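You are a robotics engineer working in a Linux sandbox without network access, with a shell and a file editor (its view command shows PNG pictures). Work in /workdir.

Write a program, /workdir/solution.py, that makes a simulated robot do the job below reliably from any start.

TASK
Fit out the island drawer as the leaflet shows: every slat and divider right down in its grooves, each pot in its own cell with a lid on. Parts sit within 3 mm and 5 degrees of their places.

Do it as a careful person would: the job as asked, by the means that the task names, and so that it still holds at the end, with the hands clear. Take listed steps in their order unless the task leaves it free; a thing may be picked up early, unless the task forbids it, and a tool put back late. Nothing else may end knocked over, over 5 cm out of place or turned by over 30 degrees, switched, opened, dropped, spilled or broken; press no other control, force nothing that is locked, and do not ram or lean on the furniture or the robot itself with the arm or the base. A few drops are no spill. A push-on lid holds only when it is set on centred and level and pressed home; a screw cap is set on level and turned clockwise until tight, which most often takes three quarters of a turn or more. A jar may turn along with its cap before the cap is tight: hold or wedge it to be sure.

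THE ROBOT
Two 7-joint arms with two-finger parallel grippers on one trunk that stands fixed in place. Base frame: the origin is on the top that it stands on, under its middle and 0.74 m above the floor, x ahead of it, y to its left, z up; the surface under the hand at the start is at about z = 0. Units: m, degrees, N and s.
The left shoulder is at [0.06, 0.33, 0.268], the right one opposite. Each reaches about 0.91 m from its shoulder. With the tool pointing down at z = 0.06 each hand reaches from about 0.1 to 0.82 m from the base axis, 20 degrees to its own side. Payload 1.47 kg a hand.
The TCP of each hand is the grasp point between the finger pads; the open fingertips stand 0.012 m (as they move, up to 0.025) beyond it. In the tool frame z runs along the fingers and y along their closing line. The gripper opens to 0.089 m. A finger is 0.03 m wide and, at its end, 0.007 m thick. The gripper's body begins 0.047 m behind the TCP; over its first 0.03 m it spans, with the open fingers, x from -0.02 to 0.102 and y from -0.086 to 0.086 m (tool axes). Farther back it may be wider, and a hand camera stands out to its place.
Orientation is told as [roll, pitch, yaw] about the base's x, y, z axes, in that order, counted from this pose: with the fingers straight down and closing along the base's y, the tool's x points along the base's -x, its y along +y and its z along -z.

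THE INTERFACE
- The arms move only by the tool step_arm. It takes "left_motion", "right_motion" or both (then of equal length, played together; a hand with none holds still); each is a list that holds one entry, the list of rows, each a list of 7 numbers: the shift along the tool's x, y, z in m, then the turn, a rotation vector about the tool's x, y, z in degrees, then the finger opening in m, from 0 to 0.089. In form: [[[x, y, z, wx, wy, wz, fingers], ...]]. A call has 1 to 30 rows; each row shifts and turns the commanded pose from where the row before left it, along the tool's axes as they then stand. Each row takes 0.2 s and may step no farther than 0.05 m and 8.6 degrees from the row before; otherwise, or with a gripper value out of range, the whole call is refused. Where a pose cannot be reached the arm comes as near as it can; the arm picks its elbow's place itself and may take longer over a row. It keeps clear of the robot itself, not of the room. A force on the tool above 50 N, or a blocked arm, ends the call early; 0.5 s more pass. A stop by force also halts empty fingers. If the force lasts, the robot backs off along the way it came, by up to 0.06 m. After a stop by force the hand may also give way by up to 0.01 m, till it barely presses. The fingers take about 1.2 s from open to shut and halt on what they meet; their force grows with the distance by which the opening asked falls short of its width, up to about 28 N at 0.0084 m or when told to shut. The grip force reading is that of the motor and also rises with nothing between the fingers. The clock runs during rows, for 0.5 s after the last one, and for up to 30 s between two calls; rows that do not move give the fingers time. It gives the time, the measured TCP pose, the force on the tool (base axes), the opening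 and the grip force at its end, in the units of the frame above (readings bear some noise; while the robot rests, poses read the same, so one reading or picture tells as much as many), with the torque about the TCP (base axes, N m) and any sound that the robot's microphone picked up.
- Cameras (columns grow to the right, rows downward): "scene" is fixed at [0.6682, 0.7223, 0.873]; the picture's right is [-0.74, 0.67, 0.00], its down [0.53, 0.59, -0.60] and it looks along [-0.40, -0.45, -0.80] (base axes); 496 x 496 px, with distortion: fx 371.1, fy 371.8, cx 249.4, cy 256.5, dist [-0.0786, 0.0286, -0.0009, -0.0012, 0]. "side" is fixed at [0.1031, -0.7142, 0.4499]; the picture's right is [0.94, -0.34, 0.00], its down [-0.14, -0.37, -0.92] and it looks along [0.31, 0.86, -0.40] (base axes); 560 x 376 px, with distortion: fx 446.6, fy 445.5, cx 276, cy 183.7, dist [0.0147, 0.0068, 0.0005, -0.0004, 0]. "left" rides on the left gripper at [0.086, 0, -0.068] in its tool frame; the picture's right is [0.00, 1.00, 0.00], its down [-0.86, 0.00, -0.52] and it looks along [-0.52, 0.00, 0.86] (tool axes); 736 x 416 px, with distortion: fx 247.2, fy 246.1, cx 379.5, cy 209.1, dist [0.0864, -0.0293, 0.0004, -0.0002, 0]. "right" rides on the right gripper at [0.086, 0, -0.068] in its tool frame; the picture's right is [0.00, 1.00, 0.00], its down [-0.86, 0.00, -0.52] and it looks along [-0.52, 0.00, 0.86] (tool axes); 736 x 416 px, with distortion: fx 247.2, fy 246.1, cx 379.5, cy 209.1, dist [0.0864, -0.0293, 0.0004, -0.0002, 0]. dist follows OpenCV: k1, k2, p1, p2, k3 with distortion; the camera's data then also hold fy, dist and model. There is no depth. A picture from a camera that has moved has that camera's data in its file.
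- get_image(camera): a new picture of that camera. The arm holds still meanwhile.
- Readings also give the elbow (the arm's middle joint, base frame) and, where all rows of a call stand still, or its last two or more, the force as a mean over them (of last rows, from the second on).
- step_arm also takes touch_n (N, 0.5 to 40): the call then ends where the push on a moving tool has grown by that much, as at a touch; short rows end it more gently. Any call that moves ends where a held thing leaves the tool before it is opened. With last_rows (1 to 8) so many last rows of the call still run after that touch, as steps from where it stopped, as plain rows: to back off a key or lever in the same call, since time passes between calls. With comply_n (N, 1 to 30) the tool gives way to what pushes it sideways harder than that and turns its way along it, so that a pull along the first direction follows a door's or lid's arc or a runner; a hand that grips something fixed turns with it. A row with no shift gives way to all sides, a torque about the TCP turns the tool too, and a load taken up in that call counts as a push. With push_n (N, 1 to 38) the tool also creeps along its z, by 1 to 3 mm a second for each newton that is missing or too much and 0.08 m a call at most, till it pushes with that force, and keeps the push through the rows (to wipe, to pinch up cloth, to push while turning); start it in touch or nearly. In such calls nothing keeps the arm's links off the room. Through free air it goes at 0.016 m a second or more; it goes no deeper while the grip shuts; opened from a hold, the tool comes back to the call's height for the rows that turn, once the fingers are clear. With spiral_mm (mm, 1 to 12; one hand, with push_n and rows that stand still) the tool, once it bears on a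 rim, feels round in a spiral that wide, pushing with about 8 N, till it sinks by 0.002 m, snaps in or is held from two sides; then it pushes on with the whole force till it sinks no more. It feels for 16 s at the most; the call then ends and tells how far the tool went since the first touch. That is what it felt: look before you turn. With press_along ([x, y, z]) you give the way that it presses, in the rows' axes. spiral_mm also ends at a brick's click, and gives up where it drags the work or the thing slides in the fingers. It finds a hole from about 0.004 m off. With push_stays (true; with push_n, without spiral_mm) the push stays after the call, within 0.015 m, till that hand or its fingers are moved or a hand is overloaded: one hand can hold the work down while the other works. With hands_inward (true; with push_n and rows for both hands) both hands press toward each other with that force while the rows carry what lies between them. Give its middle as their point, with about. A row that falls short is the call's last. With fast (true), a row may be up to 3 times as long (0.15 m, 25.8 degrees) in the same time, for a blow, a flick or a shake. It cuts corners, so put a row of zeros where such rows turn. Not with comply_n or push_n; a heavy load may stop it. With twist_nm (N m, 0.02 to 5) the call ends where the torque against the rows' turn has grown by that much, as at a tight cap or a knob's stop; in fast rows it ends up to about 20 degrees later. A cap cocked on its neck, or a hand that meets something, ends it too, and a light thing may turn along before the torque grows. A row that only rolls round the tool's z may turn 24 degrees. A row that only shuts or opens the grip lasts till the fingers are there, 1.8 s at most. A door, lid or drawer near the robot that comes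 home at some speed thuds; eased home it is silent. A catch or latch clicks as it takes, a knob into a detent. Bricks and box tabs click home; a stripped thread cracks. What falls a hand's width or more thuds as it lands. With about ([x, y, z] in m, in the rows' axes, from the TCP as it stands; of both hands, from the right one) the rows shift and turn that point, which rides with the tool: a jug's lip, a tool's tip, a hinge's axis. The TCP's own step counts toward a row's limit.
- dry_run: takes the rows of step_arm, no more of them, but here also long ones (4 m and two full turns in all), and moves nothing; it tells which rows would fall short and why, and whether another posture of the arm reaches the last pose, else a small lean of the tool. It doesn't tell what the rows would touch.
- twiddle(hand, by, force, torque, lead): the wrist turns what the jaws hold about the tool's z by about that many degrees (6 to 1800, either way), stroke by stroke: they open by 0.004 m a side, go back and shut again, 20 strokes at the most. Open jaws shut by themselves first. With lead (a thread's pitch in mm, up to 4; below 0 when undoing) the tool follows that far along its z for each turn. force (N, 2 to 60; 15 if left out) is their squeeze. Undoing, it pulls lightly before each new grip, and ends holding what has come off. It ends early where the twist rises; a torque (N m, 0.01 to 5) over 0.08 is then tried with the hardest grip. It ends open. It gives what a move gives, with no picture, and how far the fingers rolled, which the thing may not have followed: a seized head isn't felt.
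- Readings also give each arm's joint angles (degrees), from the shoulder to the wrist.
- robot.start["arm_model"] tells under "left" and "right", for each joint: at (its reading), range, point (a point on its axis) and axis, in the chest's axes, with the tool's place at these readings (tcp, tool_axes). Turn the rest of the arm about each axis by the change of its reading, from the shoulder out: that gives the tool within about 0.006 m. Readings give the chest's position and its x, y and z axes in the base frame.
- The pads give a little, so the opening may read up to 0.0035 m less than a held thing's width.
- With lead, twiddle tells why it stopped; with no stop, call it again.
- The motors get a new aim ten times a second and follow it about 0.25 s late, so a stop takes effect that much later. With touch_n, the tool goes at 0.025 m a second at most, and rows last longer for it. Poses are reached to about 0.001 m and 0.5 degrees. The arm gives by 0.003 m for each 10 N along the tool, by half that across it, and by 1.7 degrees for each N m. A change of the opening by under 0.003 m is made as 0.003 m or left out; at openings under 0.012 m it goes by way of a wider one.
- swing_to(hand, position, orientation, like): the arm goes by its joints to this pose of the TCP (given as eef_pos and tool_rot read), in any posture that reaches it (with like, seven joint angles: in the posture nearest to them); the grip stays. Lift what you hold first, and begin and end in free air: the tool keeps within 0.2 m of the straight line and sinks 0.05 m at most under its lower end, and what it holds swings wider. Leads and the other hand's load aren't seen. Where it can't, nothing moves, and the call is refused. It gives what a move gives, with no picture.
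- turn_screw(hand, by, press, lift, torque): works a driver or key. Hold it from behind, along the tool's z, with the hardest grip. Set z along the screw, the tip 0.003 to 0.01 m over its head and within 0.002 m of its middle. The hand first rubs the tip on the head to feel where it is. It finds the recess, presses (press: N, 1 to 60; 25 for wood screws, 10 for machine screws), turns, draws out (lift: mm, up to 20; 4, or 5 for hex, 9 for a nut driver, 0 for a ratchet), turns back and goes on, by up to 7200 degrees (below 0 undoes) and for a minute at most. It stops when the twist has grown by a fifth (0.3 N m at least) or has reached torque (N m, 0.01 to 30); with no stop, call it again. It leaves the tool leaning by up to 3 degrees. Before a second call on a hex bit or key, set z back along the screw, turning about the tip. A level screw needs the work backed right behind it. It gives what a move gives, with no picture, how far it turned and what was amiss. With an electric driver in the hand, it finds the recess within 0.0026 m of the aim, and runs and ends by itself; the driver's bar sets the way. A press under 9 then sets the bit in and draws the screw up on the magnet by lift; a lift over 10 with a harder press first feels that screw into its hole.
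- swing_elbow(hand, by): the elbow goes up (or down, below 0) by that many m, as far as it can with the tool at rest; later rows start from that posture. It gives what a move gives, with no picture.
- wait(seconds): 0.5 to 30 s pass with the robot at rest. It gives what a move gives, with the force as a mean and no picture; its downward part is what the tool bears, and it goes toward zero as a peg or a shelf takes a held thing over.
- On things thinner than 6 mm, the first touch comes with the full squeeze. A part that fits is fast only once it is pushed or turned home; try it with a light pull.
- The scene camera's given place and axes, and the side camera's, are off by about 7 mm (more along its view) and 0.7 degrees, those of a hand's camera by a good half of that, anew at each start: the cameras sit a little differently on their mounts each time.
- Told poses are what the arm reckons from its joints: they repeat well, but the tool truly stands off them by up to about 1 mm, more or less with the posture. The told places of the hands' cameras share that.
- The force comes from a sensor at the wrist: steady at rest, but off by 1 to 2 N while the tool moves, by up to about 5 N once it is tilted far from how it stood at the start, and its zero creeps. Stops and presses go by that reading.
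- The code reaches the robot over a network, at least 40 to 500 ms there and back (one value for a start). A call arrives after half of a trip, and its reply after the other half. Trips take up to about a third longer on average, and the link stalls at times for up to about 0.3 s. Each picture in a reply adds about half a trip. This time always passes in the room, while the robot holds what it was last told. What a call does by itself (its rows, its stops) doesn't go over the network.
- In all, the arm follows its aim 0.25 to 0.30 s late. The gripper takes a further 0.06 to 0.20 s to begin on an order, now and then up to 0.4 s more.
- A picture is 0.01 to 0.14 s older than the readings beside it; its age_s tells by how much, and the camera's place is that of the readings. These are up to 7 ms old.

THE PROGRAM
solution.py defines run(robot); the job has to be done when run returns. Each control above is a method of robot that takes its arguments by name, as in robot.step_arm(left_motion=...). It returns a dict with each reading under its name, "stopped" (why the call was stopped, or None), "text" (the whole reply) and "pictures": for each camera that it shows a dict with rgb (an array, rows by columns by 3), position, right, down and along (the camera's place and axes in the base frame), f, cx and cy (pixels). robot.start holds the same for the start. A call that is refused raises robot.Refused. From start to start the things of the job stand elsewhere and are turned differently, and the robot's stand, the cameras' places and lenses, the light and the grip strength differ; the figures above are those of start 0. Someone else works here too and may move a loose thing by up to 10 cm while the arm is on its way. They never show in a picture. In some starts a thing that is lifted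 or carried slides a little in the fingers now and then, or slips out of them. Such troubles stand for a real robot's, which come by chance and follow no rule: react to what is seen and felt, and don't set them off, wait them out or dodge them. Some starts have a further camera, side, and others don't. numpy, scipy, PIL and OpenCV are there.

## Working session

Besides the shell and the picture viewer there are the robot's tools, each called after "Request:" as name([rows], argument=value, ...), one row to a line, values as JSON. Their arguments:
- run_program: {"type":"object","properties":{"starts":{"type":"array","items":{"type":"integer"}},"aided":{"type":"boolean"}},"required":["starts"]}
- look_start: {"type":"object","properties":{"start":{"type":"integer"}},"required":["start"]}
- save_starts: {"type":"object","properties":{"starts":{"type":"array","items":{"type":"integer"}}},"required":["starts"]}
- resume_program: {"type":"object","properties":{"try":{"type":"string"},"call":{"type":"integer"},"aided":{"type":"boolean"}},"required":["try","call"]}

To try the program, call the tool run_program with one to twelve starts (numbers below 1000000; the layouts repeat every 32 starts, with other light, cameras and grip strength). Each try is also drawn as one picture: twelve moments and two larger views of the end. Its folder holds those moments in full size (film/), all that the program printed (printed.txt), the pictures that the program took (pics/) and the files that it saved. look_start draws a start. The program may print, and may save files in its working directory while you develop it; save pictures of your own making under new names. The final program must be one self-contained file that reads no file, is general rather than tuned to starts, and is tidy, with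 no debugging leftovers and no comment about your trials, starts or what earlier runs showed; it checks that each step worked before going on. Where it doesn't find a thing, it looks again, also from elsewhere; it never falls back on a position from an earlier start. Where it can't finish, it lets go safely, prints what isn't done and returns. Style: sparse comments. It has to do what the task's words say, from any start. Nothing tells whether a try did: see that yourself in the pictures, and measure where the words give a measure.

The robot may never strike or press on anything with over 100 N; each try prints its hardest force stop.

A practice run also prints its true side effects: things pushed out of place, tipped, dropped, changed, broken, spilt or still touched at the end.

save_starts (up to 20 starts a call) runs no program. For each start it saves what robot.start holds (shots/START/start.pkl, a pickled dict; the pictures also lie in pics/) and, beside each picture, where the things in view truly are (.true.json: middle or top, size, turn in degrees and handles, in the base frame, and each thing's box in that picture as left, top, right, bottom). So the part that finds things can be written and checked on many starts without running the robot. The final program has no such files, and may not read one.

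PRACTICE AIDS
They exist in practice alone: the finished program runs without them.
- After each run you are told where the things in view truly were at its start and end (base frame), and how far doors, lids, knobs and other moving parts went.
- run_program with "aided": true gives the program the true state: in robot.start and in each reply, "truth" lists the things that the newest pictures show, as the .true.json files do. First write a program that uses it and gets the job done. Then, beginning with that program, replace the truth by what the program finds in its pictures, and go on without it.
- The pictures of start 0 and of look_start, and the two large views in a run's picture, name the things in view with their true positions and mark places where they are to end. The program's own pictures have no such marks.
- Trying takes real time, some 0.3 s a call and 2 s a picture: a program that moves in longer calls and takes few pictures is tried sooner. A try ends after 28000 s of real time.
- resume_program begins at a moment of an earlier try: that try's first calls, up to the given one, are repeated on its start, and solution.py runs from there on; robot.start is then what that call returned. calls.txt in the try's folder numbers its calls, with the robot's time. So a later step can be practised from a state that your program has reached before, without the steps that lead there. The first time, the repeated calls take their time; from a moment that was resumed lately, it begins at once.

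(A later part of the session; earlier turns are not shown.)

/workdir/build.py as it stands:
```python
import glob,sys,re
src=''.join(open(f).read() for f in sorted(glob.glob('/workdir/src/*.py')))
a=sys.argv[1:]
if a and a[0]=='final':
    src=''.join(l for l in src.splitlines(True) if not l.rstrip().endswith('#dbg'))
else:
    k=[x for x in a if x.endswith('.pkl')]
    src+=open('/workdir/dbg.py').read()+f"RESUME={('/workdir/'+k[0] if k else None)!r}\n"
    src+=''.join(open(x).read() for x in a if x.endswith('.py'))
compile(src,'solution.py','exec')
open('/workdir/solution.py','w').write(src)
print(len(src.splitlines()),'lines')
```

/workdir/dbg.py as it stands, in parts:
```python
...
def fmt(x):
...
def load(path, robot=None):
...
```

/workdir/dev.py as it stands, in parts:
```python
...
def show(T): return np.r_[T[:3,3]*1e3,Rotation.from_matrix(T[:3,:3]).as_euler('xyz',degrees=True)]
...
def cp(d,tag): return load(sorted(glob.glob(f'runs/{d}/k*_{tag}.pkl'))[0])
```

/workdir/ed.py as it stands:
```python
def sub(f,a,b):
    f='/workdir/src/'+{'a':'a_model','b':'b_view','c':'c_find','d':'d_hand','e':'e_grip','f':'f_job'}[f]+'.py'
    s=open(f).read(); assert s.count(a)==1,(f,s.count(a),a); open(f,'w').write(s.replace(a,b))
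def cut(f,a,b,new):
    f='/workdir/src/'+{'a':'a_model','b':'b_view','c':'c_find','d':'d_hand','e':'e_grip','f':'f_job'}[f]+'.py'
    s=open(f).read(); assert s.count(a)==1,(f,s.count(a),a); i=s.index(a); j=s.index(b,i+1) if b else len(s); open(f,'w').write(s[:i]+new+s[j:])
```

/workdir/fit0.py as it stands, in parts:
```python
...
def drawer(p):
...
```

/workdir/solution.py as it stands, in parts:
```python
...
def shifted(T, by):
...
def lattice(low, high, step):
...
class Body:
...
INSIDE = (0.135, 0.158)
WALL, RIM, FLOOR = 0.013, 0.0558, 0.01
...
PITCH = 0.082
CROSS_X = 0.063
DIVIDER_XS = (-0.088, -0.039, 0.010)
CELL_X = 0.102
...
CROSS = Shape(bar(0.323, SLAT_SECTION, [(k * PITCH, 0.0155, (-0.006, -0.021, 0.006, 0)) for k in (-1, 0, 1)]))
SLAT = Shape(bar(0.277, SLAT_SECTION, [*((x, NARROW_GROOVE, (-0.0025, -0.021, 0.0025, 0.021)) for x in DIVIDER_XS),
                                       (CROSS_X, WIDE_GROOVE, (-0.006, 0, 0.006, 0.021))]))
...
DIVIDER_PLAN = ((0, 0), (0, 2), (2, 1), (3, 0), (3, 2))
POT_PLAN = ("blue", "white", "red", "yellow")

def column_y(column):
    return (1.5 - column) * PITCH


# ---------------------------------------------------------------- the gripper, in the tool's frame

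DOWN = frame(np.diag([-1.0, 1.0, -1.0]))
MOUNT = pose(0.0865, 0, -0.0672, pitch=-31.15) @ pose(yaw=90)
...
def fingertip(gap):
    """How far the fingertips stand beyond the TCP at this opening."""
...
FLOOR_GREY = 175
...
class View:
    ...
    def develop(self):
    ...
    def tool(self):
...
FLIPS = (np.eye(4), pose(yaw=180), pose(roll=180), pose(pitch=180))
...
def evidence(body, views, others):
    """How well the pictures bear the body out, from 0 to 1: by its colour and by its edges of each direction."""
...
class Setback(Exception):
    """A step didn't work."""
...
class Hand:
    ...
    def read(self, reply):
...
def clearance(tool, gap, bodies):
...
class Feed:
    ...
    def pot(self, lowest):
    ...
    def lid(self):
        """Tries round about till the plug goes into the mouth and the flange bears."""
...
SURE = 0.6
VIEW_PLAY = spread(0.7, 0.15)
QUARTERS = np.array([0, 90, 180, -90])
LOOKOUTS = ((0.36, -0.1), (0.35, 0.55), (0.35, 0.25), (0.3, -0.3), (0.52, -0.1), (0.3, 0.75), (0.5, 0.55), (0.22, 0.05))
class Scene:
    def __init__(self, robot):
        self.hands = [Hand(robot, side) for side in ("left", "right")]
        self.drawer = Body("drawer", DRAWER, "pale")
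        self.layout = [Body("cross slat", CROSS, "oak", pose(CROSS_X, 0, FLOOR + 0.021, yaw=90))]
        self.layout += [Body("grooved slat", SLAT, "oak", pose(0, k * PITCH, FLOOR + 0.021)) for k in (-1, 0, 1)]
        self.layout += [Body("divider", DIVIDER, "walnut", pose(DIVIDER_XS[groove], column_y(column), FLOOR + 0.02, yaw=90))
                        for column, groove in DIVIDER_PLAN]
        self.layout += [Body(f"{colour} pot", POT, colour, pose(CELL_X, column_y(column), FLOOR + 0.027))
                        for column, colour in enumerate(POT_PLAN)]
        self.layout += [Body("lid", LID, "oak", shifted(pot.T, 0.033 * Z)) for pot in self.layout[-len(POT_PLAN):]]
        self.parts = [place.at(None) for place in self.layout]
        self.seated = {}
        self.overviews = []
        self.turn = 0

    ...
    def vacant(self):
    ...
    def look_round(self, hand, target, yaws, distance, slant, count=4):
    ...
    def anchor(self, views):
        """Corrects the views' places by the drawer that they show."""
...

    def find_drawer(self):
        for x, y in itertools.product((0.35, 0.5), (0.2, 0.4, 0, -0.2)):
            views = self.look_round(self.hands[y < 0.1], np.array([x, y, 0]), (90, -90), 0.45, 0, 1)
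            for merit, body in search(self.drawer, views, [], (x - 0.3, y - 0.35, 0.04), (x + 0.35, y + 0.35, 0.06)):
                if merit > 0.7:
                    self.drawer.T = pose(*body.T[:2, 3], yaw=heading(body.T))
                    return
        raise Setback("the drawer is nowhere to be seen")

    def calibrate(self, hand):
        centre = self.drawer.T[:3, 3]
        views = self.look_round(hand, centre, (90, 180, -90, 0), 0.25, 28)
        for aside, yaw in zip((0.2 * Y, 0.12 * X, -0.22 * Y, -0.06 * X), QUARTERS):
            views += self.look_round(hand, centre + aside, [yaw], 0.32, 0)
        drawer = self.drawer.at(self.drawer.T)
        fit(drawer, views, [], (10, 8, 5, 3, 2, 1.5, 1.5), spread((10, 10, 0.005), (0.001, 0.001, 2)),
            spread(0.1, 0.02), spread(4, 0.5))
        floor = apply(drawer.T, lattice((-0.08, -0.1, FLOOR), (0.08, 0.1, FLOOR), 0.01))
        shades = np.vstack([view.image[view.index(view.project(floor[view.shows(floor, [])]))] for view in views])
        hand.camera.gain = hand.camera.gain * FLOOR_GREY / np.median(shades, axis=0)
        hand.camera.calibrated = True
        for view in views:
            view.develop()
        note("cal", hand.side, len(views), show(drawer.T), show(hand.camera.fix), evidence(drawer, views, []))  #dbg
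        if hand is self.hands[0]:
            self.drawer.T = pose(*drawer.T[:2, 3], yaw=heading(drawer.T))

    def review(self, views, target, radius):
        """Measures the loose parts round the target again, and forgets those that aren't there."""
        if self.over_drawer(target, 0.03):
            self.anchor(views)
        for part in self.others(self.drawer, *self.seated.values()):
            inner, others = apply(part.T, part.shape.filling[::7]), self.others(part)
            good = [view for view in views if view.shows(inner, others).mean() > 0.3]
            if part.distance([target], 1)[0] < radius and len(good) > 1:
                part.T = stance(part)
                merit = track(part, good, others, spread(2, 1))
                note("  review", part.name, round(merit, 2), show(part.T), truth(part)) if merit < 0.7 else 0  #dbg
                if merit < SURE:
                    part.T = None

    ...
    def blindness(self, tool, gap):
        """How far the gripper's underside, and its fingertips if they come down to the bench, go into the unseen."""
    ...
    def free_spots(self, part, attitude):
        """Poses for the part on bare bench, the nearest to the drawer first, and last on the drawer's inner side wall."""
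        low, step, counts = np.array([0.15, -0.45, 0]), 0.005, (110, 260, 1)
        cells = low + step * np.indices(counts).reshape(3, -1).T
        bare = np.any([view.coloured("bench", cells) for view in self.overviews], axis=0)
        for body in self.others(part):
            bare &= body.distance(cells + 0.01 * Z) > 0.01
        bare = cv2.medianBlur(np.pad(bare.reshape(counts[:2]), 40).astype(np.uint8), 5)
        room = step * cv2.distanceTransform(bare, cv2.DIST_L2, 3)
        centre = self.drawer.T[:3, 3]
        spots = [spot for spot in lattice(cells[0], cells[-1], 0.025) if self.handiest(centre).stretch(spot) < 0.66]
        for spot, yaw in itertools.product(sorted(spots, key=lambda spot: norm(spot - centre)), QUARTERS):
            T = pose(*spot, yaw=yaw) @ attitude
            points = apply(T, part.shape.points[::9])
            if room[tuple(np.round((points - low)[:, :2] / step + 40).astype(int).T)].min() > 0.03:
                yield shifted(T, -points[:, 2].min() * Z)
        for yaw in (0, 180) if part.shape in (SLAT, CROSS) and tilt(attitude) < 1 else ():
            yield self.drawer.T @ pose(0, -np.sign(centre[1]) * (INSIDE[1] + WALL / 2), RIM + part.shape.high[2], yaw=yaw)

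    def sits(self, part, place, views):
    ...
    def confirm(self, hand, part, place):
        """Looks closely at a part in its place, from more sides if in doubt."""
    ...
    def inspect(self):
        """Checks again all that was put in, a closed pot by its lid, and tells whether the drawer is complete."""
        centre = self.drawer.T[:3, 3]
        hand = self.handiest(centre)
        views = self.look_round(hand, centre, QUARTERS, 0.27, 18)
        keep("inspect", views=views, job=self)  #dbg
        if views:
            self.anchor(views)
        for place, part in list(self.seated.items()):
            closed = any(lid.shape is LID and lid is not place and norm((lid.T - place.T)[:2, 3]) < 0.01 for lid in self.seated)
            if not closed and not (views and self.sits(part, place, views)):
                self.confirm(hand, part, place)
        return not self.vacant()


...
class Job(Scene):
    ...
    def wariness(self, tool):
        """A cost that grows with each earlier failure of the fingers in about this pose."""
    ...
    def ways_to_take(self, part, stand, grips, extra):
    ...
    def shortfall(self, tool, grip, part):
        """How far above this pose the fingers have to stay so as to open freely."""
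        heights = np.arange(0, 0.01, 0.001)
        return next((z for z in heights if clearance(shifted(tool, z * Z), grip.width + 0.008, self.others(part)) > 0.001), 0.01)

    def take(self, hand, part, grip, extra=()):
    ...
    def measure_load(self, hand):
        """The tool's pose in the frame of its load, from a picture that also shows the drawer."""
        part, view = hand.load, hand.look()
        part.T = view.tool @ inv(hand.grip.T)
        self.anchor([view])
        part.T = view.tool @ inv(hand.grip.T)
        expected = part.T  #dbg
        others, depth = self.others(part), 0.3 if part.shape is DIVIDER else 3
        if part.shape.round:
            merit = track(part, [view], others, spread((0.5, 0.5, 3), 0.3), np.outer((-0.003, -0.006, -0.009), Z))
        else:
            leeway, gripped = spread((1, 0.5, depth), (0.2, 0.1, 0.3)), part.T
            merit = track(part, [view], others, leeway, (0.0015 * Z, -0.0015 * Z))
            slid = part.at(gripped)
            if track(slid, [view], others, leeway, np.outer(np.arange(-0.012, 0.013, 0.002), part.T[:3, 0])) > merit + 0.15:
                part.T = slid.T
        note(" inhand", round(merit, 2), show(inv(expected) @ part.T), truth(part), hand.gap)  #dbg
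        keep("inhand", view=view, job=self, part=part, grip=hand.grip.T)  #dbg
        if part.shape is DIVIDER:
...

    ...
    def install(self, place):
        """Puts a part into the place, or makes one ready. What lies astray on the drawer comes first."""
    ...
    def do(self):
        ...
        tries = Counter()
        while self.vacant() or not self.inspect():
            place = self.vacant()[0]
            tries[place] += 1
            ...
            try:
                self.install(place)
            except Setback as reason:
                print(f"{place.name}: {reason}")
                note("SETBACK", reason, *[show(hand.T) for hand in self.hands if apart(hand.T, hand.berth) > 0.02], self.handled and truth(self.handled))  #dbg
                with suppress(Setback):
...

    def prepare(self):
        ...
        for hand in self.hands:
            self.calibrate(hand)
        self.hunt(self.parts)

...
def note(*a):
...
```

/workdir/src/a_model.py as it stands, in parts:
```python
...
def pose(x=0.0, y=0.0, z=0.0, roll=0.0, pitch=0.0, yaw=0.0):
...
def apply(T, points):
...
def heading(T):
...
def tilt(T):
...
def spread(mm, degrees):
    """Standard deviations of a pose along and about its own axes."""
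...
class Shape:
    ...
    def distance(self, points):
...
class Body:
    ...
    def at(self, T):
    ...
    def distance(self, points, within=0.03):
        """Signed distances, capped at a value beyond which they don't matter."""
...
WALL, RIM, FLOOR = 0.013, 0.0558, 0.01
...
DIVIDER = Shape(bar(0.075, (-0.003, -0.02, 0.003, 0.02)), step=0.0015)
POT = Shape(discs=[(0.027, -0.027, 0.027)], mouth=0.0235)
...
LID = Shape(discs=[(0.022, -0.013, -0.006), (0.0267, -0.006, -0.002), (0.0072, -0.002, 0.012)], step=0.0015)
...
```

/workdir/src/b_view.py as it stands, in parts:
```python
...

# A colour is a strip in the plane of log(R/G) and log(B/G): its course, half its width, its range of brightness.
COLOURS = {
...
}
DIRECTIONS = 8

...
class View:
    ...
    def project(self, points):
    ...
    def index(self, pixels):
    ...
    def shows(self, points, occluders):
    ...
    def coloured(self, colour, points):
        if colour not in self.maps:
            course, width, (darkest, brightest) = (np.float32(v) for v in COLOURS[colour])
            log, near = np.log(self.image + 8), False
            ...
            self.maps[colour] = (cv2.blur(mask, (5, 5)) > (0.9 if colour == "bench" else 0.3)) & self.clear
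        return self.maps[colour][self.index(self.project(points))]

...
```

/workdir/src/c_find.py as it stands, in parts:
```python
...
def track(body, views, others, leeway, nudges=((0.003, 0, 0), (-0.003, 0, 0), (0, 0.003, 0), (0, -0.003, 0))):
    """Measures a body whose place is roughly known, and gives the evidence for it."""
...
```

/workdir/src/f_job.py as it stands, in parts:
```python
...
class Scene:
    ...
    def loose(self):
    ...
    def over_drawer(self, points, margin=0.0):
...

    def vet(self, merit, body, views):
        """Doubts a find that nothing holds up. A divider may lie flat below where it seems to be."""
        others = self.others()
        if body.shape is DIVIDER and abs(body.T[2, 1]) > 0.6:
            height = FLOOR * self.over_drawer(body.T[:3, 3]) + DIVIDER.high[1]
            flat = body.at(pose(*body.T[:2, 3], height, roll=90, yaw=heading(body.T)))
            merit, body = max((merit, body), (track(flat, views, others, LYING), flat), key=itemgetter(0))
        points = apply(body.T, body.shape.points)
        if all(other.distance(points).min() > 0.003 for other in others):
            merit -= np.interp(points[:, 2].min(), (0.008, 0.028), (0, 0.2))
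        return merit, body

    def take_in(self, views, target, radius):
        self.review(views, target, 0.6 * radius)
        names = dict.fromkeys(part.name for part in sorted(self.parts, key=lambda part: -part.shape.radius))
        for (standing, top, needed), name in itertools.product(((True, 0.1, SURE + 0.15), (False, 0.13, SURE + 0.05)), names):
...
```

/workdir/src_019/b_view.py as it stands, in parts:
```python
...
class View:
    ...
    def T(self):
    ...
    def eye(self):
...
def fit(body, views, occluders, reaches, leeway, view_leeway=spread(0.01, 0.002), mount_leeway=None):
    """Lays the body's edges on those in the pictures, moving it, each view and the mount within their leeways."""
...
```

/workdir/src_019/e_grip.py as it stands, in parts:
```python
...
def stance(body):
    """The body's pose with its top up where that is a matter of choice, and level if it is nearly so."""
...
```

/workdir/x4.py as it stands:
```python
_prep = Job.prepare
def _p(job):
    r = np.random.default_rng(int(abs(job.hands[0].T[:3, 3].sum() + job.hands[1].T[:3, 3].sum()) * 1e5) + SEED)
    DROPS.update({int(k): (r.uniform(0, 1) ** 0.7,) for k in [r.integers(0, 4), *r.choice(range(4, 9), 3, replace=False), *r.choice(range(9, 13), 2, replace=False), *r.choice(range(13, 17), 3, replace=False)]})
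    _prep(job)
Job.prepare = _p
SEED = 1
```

View /workdir/tmp/a.png

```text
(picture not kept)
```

```bash
cd /workdir && cat > t30.py <<'E'
from dev import *
import dev
dev.note=lambda *a:None
for d in sorted(glob.glob('runs/01[569]_*')):
    job=cp(d[5:],'cp0')['job']
    D=sorted([p for p in job.parts if p.shape is DIVIDER],key=lambda p:p.T[1,3])
    vs=[v for v in job.overviews[:8] if v.eye[1]<.25]
    R=np.vstack([(a.T[:3,3]+b.T[:3,3])/2*(1,1,0)+(x,0,.015) for a,b in zip(D,D[1:]) for x in(-.008,0,.008)])
    def ch(P,oth):
        I=np.vstack([v.image[v.index(v.project(P[v.shows(P,oth)]))] for v in vs]);l=np.log(I+8);return np.r_[np.median(l[:,::2]-l[:,1:2],0),np.quantile(I.max(1),(.1,.5,.9))]
    top=np.vstack([apply(p.T,[(x,0,.02) for x in(-.02,-.01,0,.01,.02)]) for p in D])
    print(d[-7:],fmt(ch(R,D)),fmt(ch(top,[])),round(np.mean(np.concatenate([v.coloured('walnut',R[v.shows(R,D)]) for v in vs])),2))
E
python3 t30.py 2>&1 | tail -30
```

```text
start12 [0.15 -0.24 120.4 126.5 137.6] [0.15 -0.09 94.4 103.1 113.8] 0.17
start14 [0.15 -0.25 111.9 119.7 127.6] [0.16 -0.09 92.9 97.7 104.8] 0.21
start15 [0.16 -0.24 120.2 132.0 143.9] [0.16 -0.1 90.8 106.3 115.5] 0.23
start17 [0.15 -0.24 115.5 122.1 125.8] [0.16 -0.09 90.2 97.0 104.8] 0.48
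start18 [0.15 -0.24 113.6 124.0 127.8] [0.15 -0.09 90.5 99.4 108.0] 0.15
start19 [0.16 -0.24 114.5 119.9 126.9] [0.15 -0.09 91.9 99.5 106.4] 0.46
start20 [0.15 -0.24 126.7 132.7 149.1] [0.16 -0.08 98.2 110.2 118.1] 0.19
start21 [0.15 -0.24 112.4 126.9 133.5] [0.15 -0.09 92.8 104.4 111.0] 0.1
start26 [0.15 -0.24 124.0 133.4 139.8] [0.15 -0.09 97.3 109.2 116.3] 0.17
start27 [0.16 -0.24 126.5 132.4 136.3] [0.16 -0.09 99.6 105.9 112.9] 0.4
start28 [0.15 -0.24 116.5 121.9 139.8] [0.16 -0.1 78.3 100.3 111.0] 0.15
start29 [0.15 -0.24 121.2 125.1 131.0] [0.16 -0.1 92.4 102.3 110.5] 0.29
start28 [0.15 -0.24 124.6 129.4 138.2] [0.16 -0.09 84.9 104.4 113.0] 0.07
start30 [0.15 -0.24 122.5 127.2 137.8] [0.15 -0.09 94.9 104.1 116.8] 0.5
start33 [0.16 -0.24 123.8 132.1 136.7] [0.16 -0.09 97.2 104.7 113.4] 0.36
start34 [0.15 -0.24 118.1 124.6 135.1] [0.15 -0.09 93.8 99.3 113.2] 0.4
start35 [0.15 -0.24 118.6 122.0 126.0] [0.15 -0.09 91.5 98.4 105.9] 0.5
start36 [0.16 -0.24 116.2 122.3 125.9] [0.16 -0.09 88.3 97.6 105.8] 0.56
start37 [0.16 -0.25 117.4 128.0 135.5] [0.16 -0.1 90.3 100.4 111.2] 0.02
start45 [0.16 -0.25 117.2 123.3 127.7] [0.15 -0.1 93.1 102.3 108.2] 0.31
start38 [0.15 -0.25 112.9 122.3 132.2] [0.16 -0.09 88.0 98.3 109.6] 0.06
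start39 [0.16 -0.25 120.3 124.5 130.5] [0.16 -0.09 95.7 101.2 106.1] 0.35
start40 [0.14 -0.23 116.7 121.6 126.8] [0.15 -0.08 85.1 96.8 102.4] 0.07
start41 [0.15 -0.24 110.6 117.3 129.8] [0.15 -0.09 85.7 93.5 108.6] 0.21
start42 [0.16 -0.25 124.6 131.9 152.5] [0.16 -0.1 96.2 106.0 125.3] 0.04
start43 [0.15 -0.24 121.6 127.9 138.1] [0.16 -0.09 94.4 102.1 112.8] 0.0
start44 [0.15 -0.24 117.5 125.7 134.0] [0.15 -0.09 93.9 98.8 112.2] 0.27
start46 [0.15 -0.24 117.1 121.7 131.6] [0.16 -0.09 91.5 102.7 114.8] 0.33
```

```bash
cd /workdir && python3 - <<'E'
from ed import *
cut('b','# A colour is a strip','DIRECTIONS = 8','''# Colours are strips in the plane of log(R/G) and log(B/G): the two ends, half the width and the range of brightness.
COLOURS = {
    "oak": [((0.22, -0.36), (0.31, -0.63), 0.07, (30, 400))],
    "pale": [((0.10, -0.19), (0.16, -0.29), 0.07, (50, 400))],
    "walnut": [((0.15, -0.08), (0.38, -0.23), 0.08, (10, 135)), ((0.15, -0.08), (0.32, -0.34), 0.08, (10, 95))],
    "red": [((0.4, -0.05), (1.3, -0.35), 0.2, (15, 400))],
    "yellow": [((0.18, -0.7), (0.35, -1.65), 0.16, (20, 400))],
    "blue": [((-0.12, 0.18), (-0.58, 0.58), 0.14, (15, 400))],
    "white": [((0.01, -0.02), (0.07, -0.11), 0.05, (40, 400))],
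    "bench": [((-0.09, -0.10), (-0.13, -0.10), 0.045, (40, 160))],
}
''')
cut('b','            course, width, (darkest','        return self.maps[colour]','''            log, brightness, mask = np.log(self.image + 8), self.image.max(2), False
            for start, end, width, (darkest, brightest) in COLOURS[colour]:
                chroma, run = log[..., ::2] - log[..., 1:2] - np.float32(start), np.float32(end) - np.float32(start)
                near = norm(chroma - np.clip(chroma @ run / (run @ run), 0, 1)[..., None] * run, axis=2) < width
                mask |= near & (brightness > darkest) & (brightness < brightest)
            self.maps[colour] = (cv2.blur(np.float32(mask), (5, 5)) > (0.9 if colour == "bench" else 0.3)) & self.clear
''')
cut('f','    def vet(self','    def take_in(self','''    def vet(self, merit, body, views):
        """Doubts a find that nothing holds up or that few views show. A divider may lie flat below where it seems."""
        others = self.others()
        if body.shape is DIVIDER and abs(body.T[2, 1]) > 0.6:
            height = FLOOR * self.over_drawer(body.T[:3, 3]) + DIVIDER.high[1]
            flat = body.at(pose(*body.T[:2, 3], height, roll=90, yaw=heading(body.T)))
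            merit, body = max((merit, body), (track(flat, views, others, LYING), flat), key=itemgetter(0))
        points = apply(body.T, body.shape.points)
        if all(other.distance(points).min() > 0.003 for other in others):
            merit -= np.interp(points[:, 2].min(), (0.008, 0.028), (0, 0.2))
        if sum(view.shows(points, []).mean() > 0.5 for view in views) < 3 and tilt(stance(body)) > 5:
            merit -= 0.12
        return merit, body

''')
E
cat > t28.py <<'E'
import dev
from dev import *
import re
OUT=[]
dev.note=lambda *a: OUT.append(a)
def go(f):
    OUT.clear();k=load(f);k['job'].take_in(k['views'],k['target'],.85*k['distance']);return k['job']
for d in ('019_start38','019_start44'):
    for l in open(f'runs/{d}/log.txt'):
        m=re.findall(r'\[(.*?)\]',l)
        if 'divider False' in l and ('found' in l) and len(m)>1 and max(abs(float(x)) for x in m[1].split())>5:
            go(f'runs/{d}/k{int(l.split()[0]):04d}_survey.pkl');print(l.split()[0],[(a[0],float(a[3]),fmt(a[4][:3])) for a in OUT if a[1]=='divider' and not a[2]])
for d in sorted(glob.glob('runs/01[69]_*')):
    j=go(sorted(glob.glob(d+'/k*_survey.pkl'))[0])
    print(d[-7:],[sum(p.T is not None for p in j.parts if p.shape is s) for s in (DIVIDER,POT,LID)],sum(a[0]=='found' and not a[2] for a in OUT),end=' | ')
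E
timeout 570 python3 t28.py
```

```text
522 [('found', 0.89, '[331.0 221.4 12.6]')]
681 [('found', 0.8, '[337.5 222.6 12.6]')]
762 [('found', 0.94, '[338.0 223.0 13.0]')]
708 [('found', 0.81, '[329.3 24.3 20.5]')]
863 [('  junk', 0.54, '[324.6 56.7 62.6]')]
1016 [('  junk', 0.5, '[334.2 13.0 9.39]')]
1069 [('  junk', 0.54, '[409.4 285.1 62.1]')]
1160 [('found', 0.75, '[421.6 282.7 41.8]')]
1213 [('found', 0.68, '[329.6 17.1 15.4]')]
1303 [('  junk', 0.5, '[330.1 17.5 32.6]')]
1332 [('found', 0.8, '[329.4 24.2 20.8]')]
start28 [5, 4, 4] 0 | start30 [5, 4, 4] 0 | start33 [5, 4, 4] 0 | start34 [5, 4, 4] 0 | start35 [5, 4, 4] 0 | start36 [5, 4, 4] 1 | start37 [5, 4, 4] 0 | start45 [5, 4, 4] 0 | start38 [5, 4, 4] 0 | start39 [5, 4, 4] 0 | start40 [5, 4, 4] 0 | start41 [5, 4, 4] 0 | start42 [5, 4, 4] 0 | start43 [5, 4, 4] 0 | start44 [5, 4, 4] 0 | start46 [5, 4, 4] 0 | 
```

```bash
cd /workdir && cat > t31.py <<'E'
import dev
from dev import *
OUT=[]
dev.note=lambda *a: OUT.append(a)
def go(f):
    OUT.clear();k=load(f);k['job'].take_in(k['views'],k['target'],.85*k['distance']);return k
k=go(sorted(glob.glob('runs/016_start36/k*_survey.pkl'))[0])
for a in OUT:
    if not a[2] or a[0]!='found': print(*map(fmt,a))
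k=go('runs/019_start44/k1160_survey.pkl');print(k['target'],k['distance'])
for a in OUT:
    if a[1]=='divider': print(*map(fmt,a))
j=k['job'];b=[p for p in j.loose() if p.shape is DIVIDER][0]
if b.T is not None:
    P=apply(b.T,b.shape.points);print([(v.shows(P,[]).mean().round(2),v.shows(P,j.others(b)).mean().round(2)) for v in k['views']],[(o.name,round(o.distance(P).min()*1e3,1)) for o in j.others(b) if o.distance(P).min()<.01])
E
python3 t31.py
```

```text
  junk divider True 0.74 [209.6 -111.9 24.3 0.38 -0.15 179.5] 
found divider False 0.75 [209.6 -112.1 24.2 -1.25 0.77 -0.48] 
[0.35 0.55 0.02] 0.35
  junk divider False 0.26 [412.0 318.5 83.0 51.0 -37.7 123.7] 
```

```bash
cd /workdir && grep -h " sits [0-8] \| cal " runs/019_start44/log.txt | cut -c1-100 | awk 'NR<=14 || / sits 0 /' | head -34; ls runs/019_start44 | grep -v "^k" | tr '\n' ' '
```

```text
28 cal left 8 [320.0 249.9 -0 -0 -0 0.02] [1.03 -1.6 2.26 -0.05 0.1 0.38] 0.9358
47 cal right 6 [320.6 250.0 -0 -0 -0 -0.05] [0.98 -4.26 -2.67 0.14 0.59 -0.1] 0.9462
106  sits 0 True 0.84 [0.26 -0.18 -0.24 -0.07 -0.06 -0.13] true[-0.2 0.8 0.2]
183  sits 0 True 0.8 [0.24 -0.32 0.33 -0.5 0.06 -0.1] true[-0.4 0.8 -0.3]
217  sits 1 True 0.92 [0.22 -0.05 -0.27 0.01 -0.03 0.03] true[-0.3 0.1 0.3]
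251  sits 2 True 0.93 [0.87 0.04 -0.48 -0.02 0.07 -0.01] true[0.1 0 0.5]
291  sits 3 True 0.94 [0.33 -0.18 -0.34 0.04 0.01 -0.04] true[-0.3 0.2 0.3]
325  sits 4 True 0.89 [-0.13 0.04 0.74 0.06 -0.63 -0.02] true[0.1 0.2 -0.7]
359  sits 5 True 0.76 [-0.11 -0.12 0.23 0.1 -0.24 0.01] true[-0.1 0.2 -0.2]
437  sits 0 True 0.8 [-0.13 -0.58 0.04 -0.23 0.08 -0.07] true[0.4 0.2 -0]
437  sits 1 True 0.92 [0.4 -0.44 0.02 -0.14 0.06 -0] true[-0.5 0.5 -0]
437  sits 2 True 0.93 [1.14 -0.25 -0.28 0.11 -0 -0.03] true[-0.2 0.3 0.3]
437  sits 3 True 0.93 [0.38 -0.14 -0.51 -0.06 0.06 -0.01] true[-0.4 0.2 0.5]
437  sits 4 True 0.76 [-0.32 -0.27 0.19 0.03 -0.7 -0.04] true[-0.3 0.4 -0.2]
599  sits 0 True 0.81 [-0.07 -0.64 -0.07 -0.24 0.02 -0.04] 
1028  sits 0 True 0.83 [-0.72 0.95 -0.69 -0.29 0.02 -0] true[-0.1 -0.2 0.7]
1134  sits 0 True 0.82 [-0.77 1.02 -0.17 -0.27 0.11 -0.02] true[-0 -0.2 0.2]
1225  sits 0 True 0.82 [-0.74 1.06 -0.07 -0.31 0.05 -0.01] true[0 -0.2 0.1]
calls.txt film film.png log.txt pics printed.txt raw.txt solution.py 
```

```bash
cd /workdir && cat > t32.py <<'E'
from dev import *
for d in sorted(glob.glob('runs/01[69]_*')):
    o=[]
    F=sorted(glob.glob(d+'/k*_inspect.pkl'))
    for f in F[::max(1,len(F)//3)][:3]+F[-1:]:
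        k=load(f);j=k['job'];dr=j.drawer.at(j.drawer.T)
        fit(dr,k['views'],j.others(j.drawer),(4,3,2,1.5),spread((5,5,.005),(.001,.001,1)),spread(.3,.05))
        o.append(fmt(show(inv(j.drawer.T)@dr.T)[[0,1,5]].round(1)))
    print(d[-7:],*o)
E
timeout 500 python3 t32.py
```

```text
start28 [-0.1 -0.7 0] [0.3 -0.6 0] [0.3 -0.6 0]
start30 [0.1 0.1 -0] [0.3 0.1 -0] [0 0.1 -0] [0.1 0.1 -0]
start33 [0.2 -0.2 -0] [0.1 -0.2 -0] [0.1 -0.1 -0] [0.2 -0 0]
start34 [0 -0.1 -0] [0 -0.5 0] [0 -0.5 0] [0.1 -0.5 0]
start35 [0.3 -0.5 -0] [0.3 -0.4 -0] [0.3 -0.4 -0] [0.3 -0.5 -0]
start36 [0.1 0.1 -0] [-0.4 1 -0.1] [-0.4 0.9 -0.1] [-0.3 0.9 -0.1]
start37 [0.1 0 -0] [0.1 0.1 -0] [0.2 0 -0] [0.2 0.1 -0]
start45 [-0.1 0 0] [0.1 0 -0] [0.1 0.1 -0] [0.1 0.1 -0]
start38 [-0.1 0 -0] [-0.1 0.1 -0] [0 -0 -0] [0 0.1 -0]
start39 [0 0.2 0] [0.1 0.3 0] [0.1 0.2 0] [0 0.3 0]
start40 [-0 -0.2 -0] [0.2 -0 0] [0.2 0.1 0] [0.2 0.1 0]
start41 [0 0.2 0] [1.4 0.5 0.1] [1.2 1.3 -0.1] [1.2 1.2 -0.1]
start42 [-0.1 -0.1 -0] [0.1 0 -0] [0.2 0 -0] [0.2 0.1 -0]
start43 [0.1 0.2 0] [0.2 0.1 -0] [0.3 0.2 -0] [0.4 0.1 0]
start44 [-0 0.3 0] [0.3 -0.1 -0] [-1.4 -1.3 -0] [-1.4 -1.2 -0]
start46 [-0.1 0 -0] [-0.1 0.5 -0] [-0 0.5 -0] [0.1 0.5 -0]
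```

```bash
cd /workdir && python3 - <<'E'
from ed import *
sub('f','''    def find_drawer(self):''','''    def follow_drawer(self, views):
        """Measures the drawer again, as it has some play, and moves what is seated in it along."""
        before = self.drawer.T
        fit(self.drawer, views, self.others(self.drawer), (4, 3, 2, 1.5), SLIDING, spread(0.3, 0.05))
        self.drawer.T = pose(*self.drawer.T[:2, 3], yaw=heading(self.drawer.T))
        note(" drawer", show(inv(before) @ self.drawer.T))  #dbg
        for part in self.seated.values():
            part.T = self.drawer.T @ inv(before) @ part.T

    def find_drawer(self):''')
sub('f','''        fit(drawer, views, [], (10, 8, 5, 3, 2, 1.5, 1.5), spread((10, 10, 0.005), (0.001, 0.001, 2)),
            spread(0.1, 0.02), spread(4, 0.5))
''','''        fit(drawer, views, [], (10, 8, 5, 3, 2, 1.5, 1.5), SLIDING, spread(0.1, 0.02), spread(4, 0.5))
''')
sub('f','VIEW_PLAY = spread(0.7, 0.15)\n','VIEW_PLAY, SLIDING = spread(0.7, 0.15), spread((10, 10, 0.005), (0.001, 0.001, 2))\n')
sub('f','''        if views:
            self.anchor(views)
''','''        if len(views) > 2:
            self.follow_drawer(views)
        if views:
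            self.anchor(views)
''')
sub('f','''        """Checks again all that was put in, a closed pot by its lid, and tells whether the drawer is complete."""''','''        """Checks again all that was put in, a closed pot by its lid."""''')
sub('f','''                self.confirm(hand, part, place)
        return not self.vacant()
''','''                self.confirm(hand, part, place)
''')
sub('f','while self.vacant() or not self.inspect():','while self.vacant():')
sub('f','''                self.install(place)
''','''                self.install(place)
                if all(other.shape is not place.shape for other in self.vacant()):
                    self.inspect()
''')
E
python3 build.py final; awk 'length>120{print FNR": "length}' solution.py | tr '\n' ' '; python3 -m pyflakes solution.py 2>&1 | head; awk 'length>120' solution.py
```

```text
1562 lines
570: 122 576: 126 810: 124 872: 126 914: 128 975: 124 1021: 122 1097: 126 1121: 124 1125: 122 1142: 122 1188: 128 1209: 129 1217: 124 1224: 133 1242: 129 1332: 124 1422: 132 1551: 139 
python3.13: No module named pyflakes
        return pot.T[2, 2] < 0 and evidence(pot.at(pot.T @ FLIPS[2]), views, others) > evidence(pot, views, others) - 0.08
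            face, flank = (view.image[view.index(view.project(p))].sum(1) for p in (points[shown], apply(pot.T, POT.filling)))
    offsets, depths = ((0, -0.014, 0.014), (0.019, 0.01)) if shape is DIVIDER else (np.arange(-3, 4) * 0.02, (0.025, 0.014))
    return min(np.min(gaps, initial=0.01) for gaps in [points[:, 2] + 0.001, *(body.distance(points, 0.01) for body in near)])
        sink, turn = max(0.0005, 0.0018 - 0.0003 * up - known) * share, np.degrees(across * end / max(self.shape.high[0], 0.08))
        self.layout += [Body("divider", DIVIDER, "walnut", pose(DIVIDER_XS[groove], column_y(column), FLOOR + 0.02, yaw=90))
        fit(self.drawer.at(self.drawer.T), views, self.others(self.drawer), (4, 3, 2, 1.5), spread(1e-3, 1e-4), VIEW_PLAY)
        for (standing, top, needed), name in itertools.product(((True, 0.1, SURE + 0.15), (False, 0.13, SURE + 0.05)), names):
        tips = apply(tool, lattice((-0.017, -gap / 2 - 0.008, fingertip(gap)), (0.017, gap / 2 + 0.008, fingertip(gap)), 1))
        """Poses for the part on bare bench, the nearest to the drawer first, and last on the drawer's inner side wall."""
            yield self.drawer.T @ pose(0, -np.sign(centre[1]) * (INSIDE[1] + WALL / 2), RIM + part.shape.high[2], yaw=yaw)
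            closed = any(lid.shape is LID and lid is not place and norm((lid.T - place.T)[:2, 3]) < 0.01 for lid in self.seated)
        return sum(3 * np.exp(-norm((tool - T)[:3, 3]) / 0.03 - 2 * norm(np.cross(tool[:3, 1], T[:3, 1]))) for T in self.botched)
                    risk = 0 if extra else 4 * self.blindness(tool, gap) + 8 * (1 + tool[2, 2]) + max(0, 0.005 - free) * 600
            for (cost, grip), goal, hand in itertools.product(self.ways_to_take(part, stand, grips, extra), goals or [stand], hands):
        return next((z for z in heights if clearance(shifted(tool, z * Z), grip.width + 0.008, self.others(part)) > 0.001), 0.01)
            if track(slid, [view], others, leeway, np.outer(np.arange(-0.012, 0.013, 0.002), part.T[:3, 0])) > merit + 0.15:
            starts = [(0, apply(axes, (0, y[ahead].min() - 0.016, height))) for height in np.arange(z.min() + 0.002, z.max(), 0.002)
        print("Not done: " + ", ".join(f"{count} x {name}" for name, count in missing.items()) if missing else "The drawer is fitted out.")
```

```bash
cd /workdir && cat > e4.py <<'E'
from ed import *
sub('c','''        return pot.T[2, 2] < 0 and evidence(pot.at(pot.T @ FLIPS[2]), views, others) > evidence(pot, views, others) - 0.08
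    shades = []
''','''        upended = pot.at(pot.T @ FLIPS[2])
        return pot.T[2, 2] < 0 and evidence(upended, views, others) > evidence(pot, views, others) - 0.08
    shades, wall = [], apply(pot.T, POT.filling)
''')
sub('c','(points[shown], apply(pot.T, POT.filling)))','(points[shown], wall))')
sub('e','''    offsets, depths = ((0, -0.014, 0.014), (0.019, 0.01)) if shape is DIVIDER else (np.arange(-3, 4) * 0.02, (0.025, 0.014))
''','''    offsets = (0, -0.014, 0.014) if shape is DIVIDER else np.arange(-3, 4) * 0.02
    depths = (0.019, 0.01) if shape is DIVIDER else (0.025, 0.014)
''')
sub('e','''    return min(np.min(gaps, initial=0.01) for gaps in [points[:, 2] + 0.001, *(body.distance(points, 0.01) for body in near)])
''','''    return np.min([points[:, 2] + 0.001, *(body.distance(points, 0.01) for body in near)], initial=0.01)
''')
sub('e','''        sink, turn = max(0.0005, 0.0018 - 0.0003 * up - known) * share, np.degrees(across * end / max(self.shape.high[0], 0.08))
''','''        sink = max(0.0005, 0.0018 - 0.0003 * up - known) * share
        turn = np.degrees(across * end / max(self.shape.high[0], 0.08))
''')
cut('f','''        self.layout = [Body("cross slat"''','''        self.parts = [place.at''','''        self.layout = leaflet_layout()
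''')
cut('a','def column_y(column):','''

# ---------------------------------------------------------------- the gripper''','''def leaflet_layout():
    """The places of all parts in the drawer's frame, in the order in which they go in."""
    columns = (1.5 - np.arange(4)) * PITCH
    cross = Body("cross slat", CROSS, "oak", pose(CROSS_X, 0, FLOOR + 0.021, yaw=90))
    slats = [Body("grooved slat", SLAT, "oak", pose(0, k * PITCH, FLOOR + 0.021)) for k in (-1, 0, 1)]
    dividers = [Body("divider", DIVIDER, "walnut", pose(DIVIDER_XS[groove], columns[column], FLOOR + 0.02, yaw=90))
                for column, groove in DIVIDER_PLAN]
    pots = [Body(f"{colour} pot", POT, colour, pose(CELL_X, y, FLOOR + 0.027)) for y, colour in zip(columns, POT_PLAN)]
    lids = [Body("lid", LID, "oak", shifted(pot.T, 0.033 * Z)) for pot in pots]
    return [cross, *slats, *dividers, *pots, *lids]
''')
sub('f','''        fit(self.drawer.at(self.drawer.T), views, self.others(self.drawer), (4, 3, 2, 1.5), spread(1e-3, 1e-4), VIEW_PLAY)
''','''        fit(self.drawer.at(self.drawer.T), views, self.others(self.drawer), (4, 3, 2, 1.5), FIXED, VIEW_PLAY)
''')
sub('f','VIEW_PLAY, SLIDING = spread(0.7, 0.15), spread((10, 10, 0.005), (0.001, 0.001, 2))\n','FIXED, SLIDING, VIEW_PLAY = spread(1e-3, 1e-4), spread((10, 10, 0.005), (0.001, 0.001, 2)), spread(0.7, 0.15)\n')
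sub('f','''        for (standing, top, needed), name in itertools.product(((True, 0.1, SURE + 0.15), (False, 0.13, SURE + 0.05)), names):
''','''        for standing, name in itertools.product((True, False), names):
            top, needed = (0.1, SURE + 0.15) if standing else (0.13, SURE + 0.05)
''')
sub('f','''        tips = apply(tool, lattice((-0.017, -gap / 2 - 0.008, fingertip(gap)), (0.017, gap / 2 + 0.008, fingertip(gap)), 1))
''','''        corner = np.array([0.017, gap / 2 + 0.008, fingertip(gap)])
        tips = apply(tool, lattice(corner * (-1, -1, 1), corner, 1))
''')
sub('f','"""Poses for the part on bare bench, the nearest to the drawer first, and last on the drawer\'s inner side wall."""','"""Poses for the part on bare bench, the nearest to the drawer first, and last on a side wall."""')
sub('f','''        for yaw in (0, 180) if part.shape in (SLAT, CROSS) and tilt(attitude) < 1 else ():
            yield self.drawer.T @ pose(0, -np.sign(centre[1]) * (INSIDE[1] + WALL / 2), RIM + part.shape.high[2], yaw=yaw)
''','''        if part.shape in (SLAT, CROSS) and tilt(attitude) < 1:
            y = -np.sign(centre[1]) * (INSIDE[1] + WALL / 2)
            yield from (self.drawer.T @ pose(0, y, RIM + part.shape.high[2], yaw=yaw) for yaw in (0, 180))
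''')
sub('f','''            closed = any(lid.shape is LID and lid is not place and norm((lid.T - place.T)[:2, 3]) < 0.01 for lid in self.seated)
''','''            closed = place.shape is POT and sum(norm((other.T - place.T)[:2, 3]) < 0.01 for other in self.seated) > 1
''')
sub('f','''        return sum(3 * np.exp(-norm((tool - T)[:3, 3]) / 0.03 - 2 * norm(np.cross(tool[:3, 1], T[:3, 1]))) for T in self.botched)
''','''        return sum(3 * np.exp(-norm((tool - T)[:3, 3]) / 0.03 - 2 * norm(np.cross(tool[:3, 1], T[:3, 1])))
                   for T in self.botched)
''')
sub('f','''                    risk = 0 if extra else 4 * self.blindness(tool, gap) + 8 * (1 + tool[2, 2]) + max(0, 0.005 - free) * 600
                    yield grip.cost + self.wariness(tool) + risk, grip
''','''                    risk = 0 if extra else 4 * self.blindness(tool, gap) + 8 * (1 + tool[2, 2])
                    yield grip.cost + self.wariness(tool) + risk + 600 * max(0, 0.005 - free), grip
''')
sub('f','''            for (cost, grip), goal, hand in itertools.product(self.ways_to_take(part, stand, grips, extra), goals or [stand], hands):
''','''            ways = self.ways_to_take(part, stand, grips, extra)
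            for (cost, grip), goal, hand in itertools.product(ways, goals or [stand], hands):
''')
sub('f','''        heights = np.arange(0, 0.01, 0.001)
        return next((z for z in heights if clearance(shifted(tool, z * Z), grip.width + 0.008, self.others(part)) > 0.001), 0.01)
''','''        heights, others = np.arange(0, 0.01, 0.001), self.others(part)
        return next((z for z in heights if clearance(shifted(tool, z * Z), grip.width + 0.008, others) > 0.001), 0.01)
''')
sub('f','''            slid = part.at(gripped)
            if track(slid, [view], others, leeway, np.outer(np.arange(-0.012, 0.013, 0.002), part.T[:3, 0])) > merit + 0.15:
''','''            slid, slides = part.at(gripped), np.outer(np.arange(-0.012, 0.013, 0.002), part.T[:3, 0])
            if track(slid, [view], others, leeway, slides) > merit + 0.15:
''')
sub('f','''            starts = [(0, apply(axes, (0, y[ahead].min() - 0.016, height))) for height in np.arange(z.min() + 0.002, z.max(), 0.002)
''','''            starts = [(0, apply(axes, (0, y[ahead].min() - 0.016, height)))
                      for height in np.arange(z.min() + 0.002, z.max(), 0.002)
''')
sub('f','''        print("Not done: " + ", ".join(f"{count} x {name}" for name, count in missing.items()) if missing else "The drawer is fitted out.")
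''','''        if missing:
            print("Not in place:", ", ".join(f"{count} x {name}" for name, count in missing.items()))
        else:
            print("The drawer is fitted out.")
''')
cut('f','    def calibrate(self, hand):','    def review(self','''    def calibrate(self, hand, turn):
        """Fits the camera's mount and colour gains to the empty drawer, and tells whether that worked."""
        centre, camera = self.drawer.T[:3, 3], hand.camera
        views = self.look_round(hand, centre, QUARTERS + 90 + turn, 0.25, 28)
        for aside, yaw in zip((0.2 * Y, 0.12 * X, -0.22 * Y, -0.06 * X), QUARTERS + turn):
            views += self.look_round(hand, centre + aside, [yaw], 0.32, 0)
        if len(views) < 3:
            return False
        drawer, camera.fix = self.drawer.at(self.drawer.T), np.eye(4)
        fit(drawer, views, [], (10, 8, 5, 3, 2, 1.5, 1.5), SLIDING, spread(0.1, 0.02), spread(4, 0.5))
        floor = apply(drawer.T, lattice((-0.08, -0.1, FLOOR), (0.08, 0.1, FLOOR), 0.01))
        shades = np.vstack([view.image[view.index(view.project(floor[view.shows(floor, [])]))] for view in views])
        camera.gain, camera.calibrated = camera.gain * FLOOR_GREY / np.median(shades, axis=0), True
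        for view in views:
            view.develop()
        note("cal", hand.side, len(views), show(drawer.T), show(camera.fix), evidence(drawer, views, []))  #dbg
        if evidence(drawer, views, []) < SURE + 0.1:
            return False
        if hand is self.hands[0]:
            self.drawer.T = pose(*drawer.T[:2, 3], yaw=heading(drawer.T))
        return True

''')
sub('f','''            self.calibrate(hand)
''','''            if not any(self.calibrate(hand, turn) for turn in (0, 30, 60)):
                raise Setback(f"the {hand.side} camera can't be calibrated")
''')
E
python3 e4.py; python3 build.py final; awk 'length>120' solution.py; grep -h " cal " runs/01[569]*/log.txt | awk '{print $4, $NF}' | sort -k2 -n | head -3; python3 - <<'E'
import ast,re
s=open('/workdir/solution.py').read();t=ast.parse(s)
names=[n.name for n in ast.walk(t) if isinstance(n,(ast.FunctionDef,ast.ClassDef))]+[x.id for n in t.body if isinstance(n,ast.Assign) for x in ast.walk(n.targets[0]) if isinstance(x,ast.Name)]+[a.asname or a.name for n in t.body if isinstance(n,(ast.Import,ast.ImportFrom)) for a in n.names]
print('unused',[n for n in set(names) if len(re.findall(r'\b'+n+r'\b',s))<2])
for f in ast.walk(t):
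    if isinstance(f,ast.FunctionDef):
        st={x.id for x in ast.walk(f) if isinstance(x,ast.Name) and isinstance(x.ctx,ast.Store)}|{a.arg for a in f.args.args};ld={x.id for x in ast.walk(f) if isinstance(x,ast.Name) and isinstance(x.ctx,ast.Load)}
        if st-ld-{'_','self'}: print(f.name,st-ld)
import symtable,builtins
g={};exec(s,g)
def walk(tb):
    for y in tb.get_symbols():
        if y.is_global() and y.get_name() not in g and not hasattr(builtins,y.get_name()): print('undefined',tb.get_name(),y.get_name())
    for c in tb.get_children(): walk(c)
walk(symtable.symtable(s,'x','exec'))
E
python3 build.py
```

```text
1582 lines
8 0.9094
8 0.9102
6 0.92
unused []
undefined top k
1742 lines
```

```bash
cd /workdir && sed -i 's/SEED = 1/SEED = 2/' x4.py && python3 build.py x4.py
```

```text
1749 lines
```

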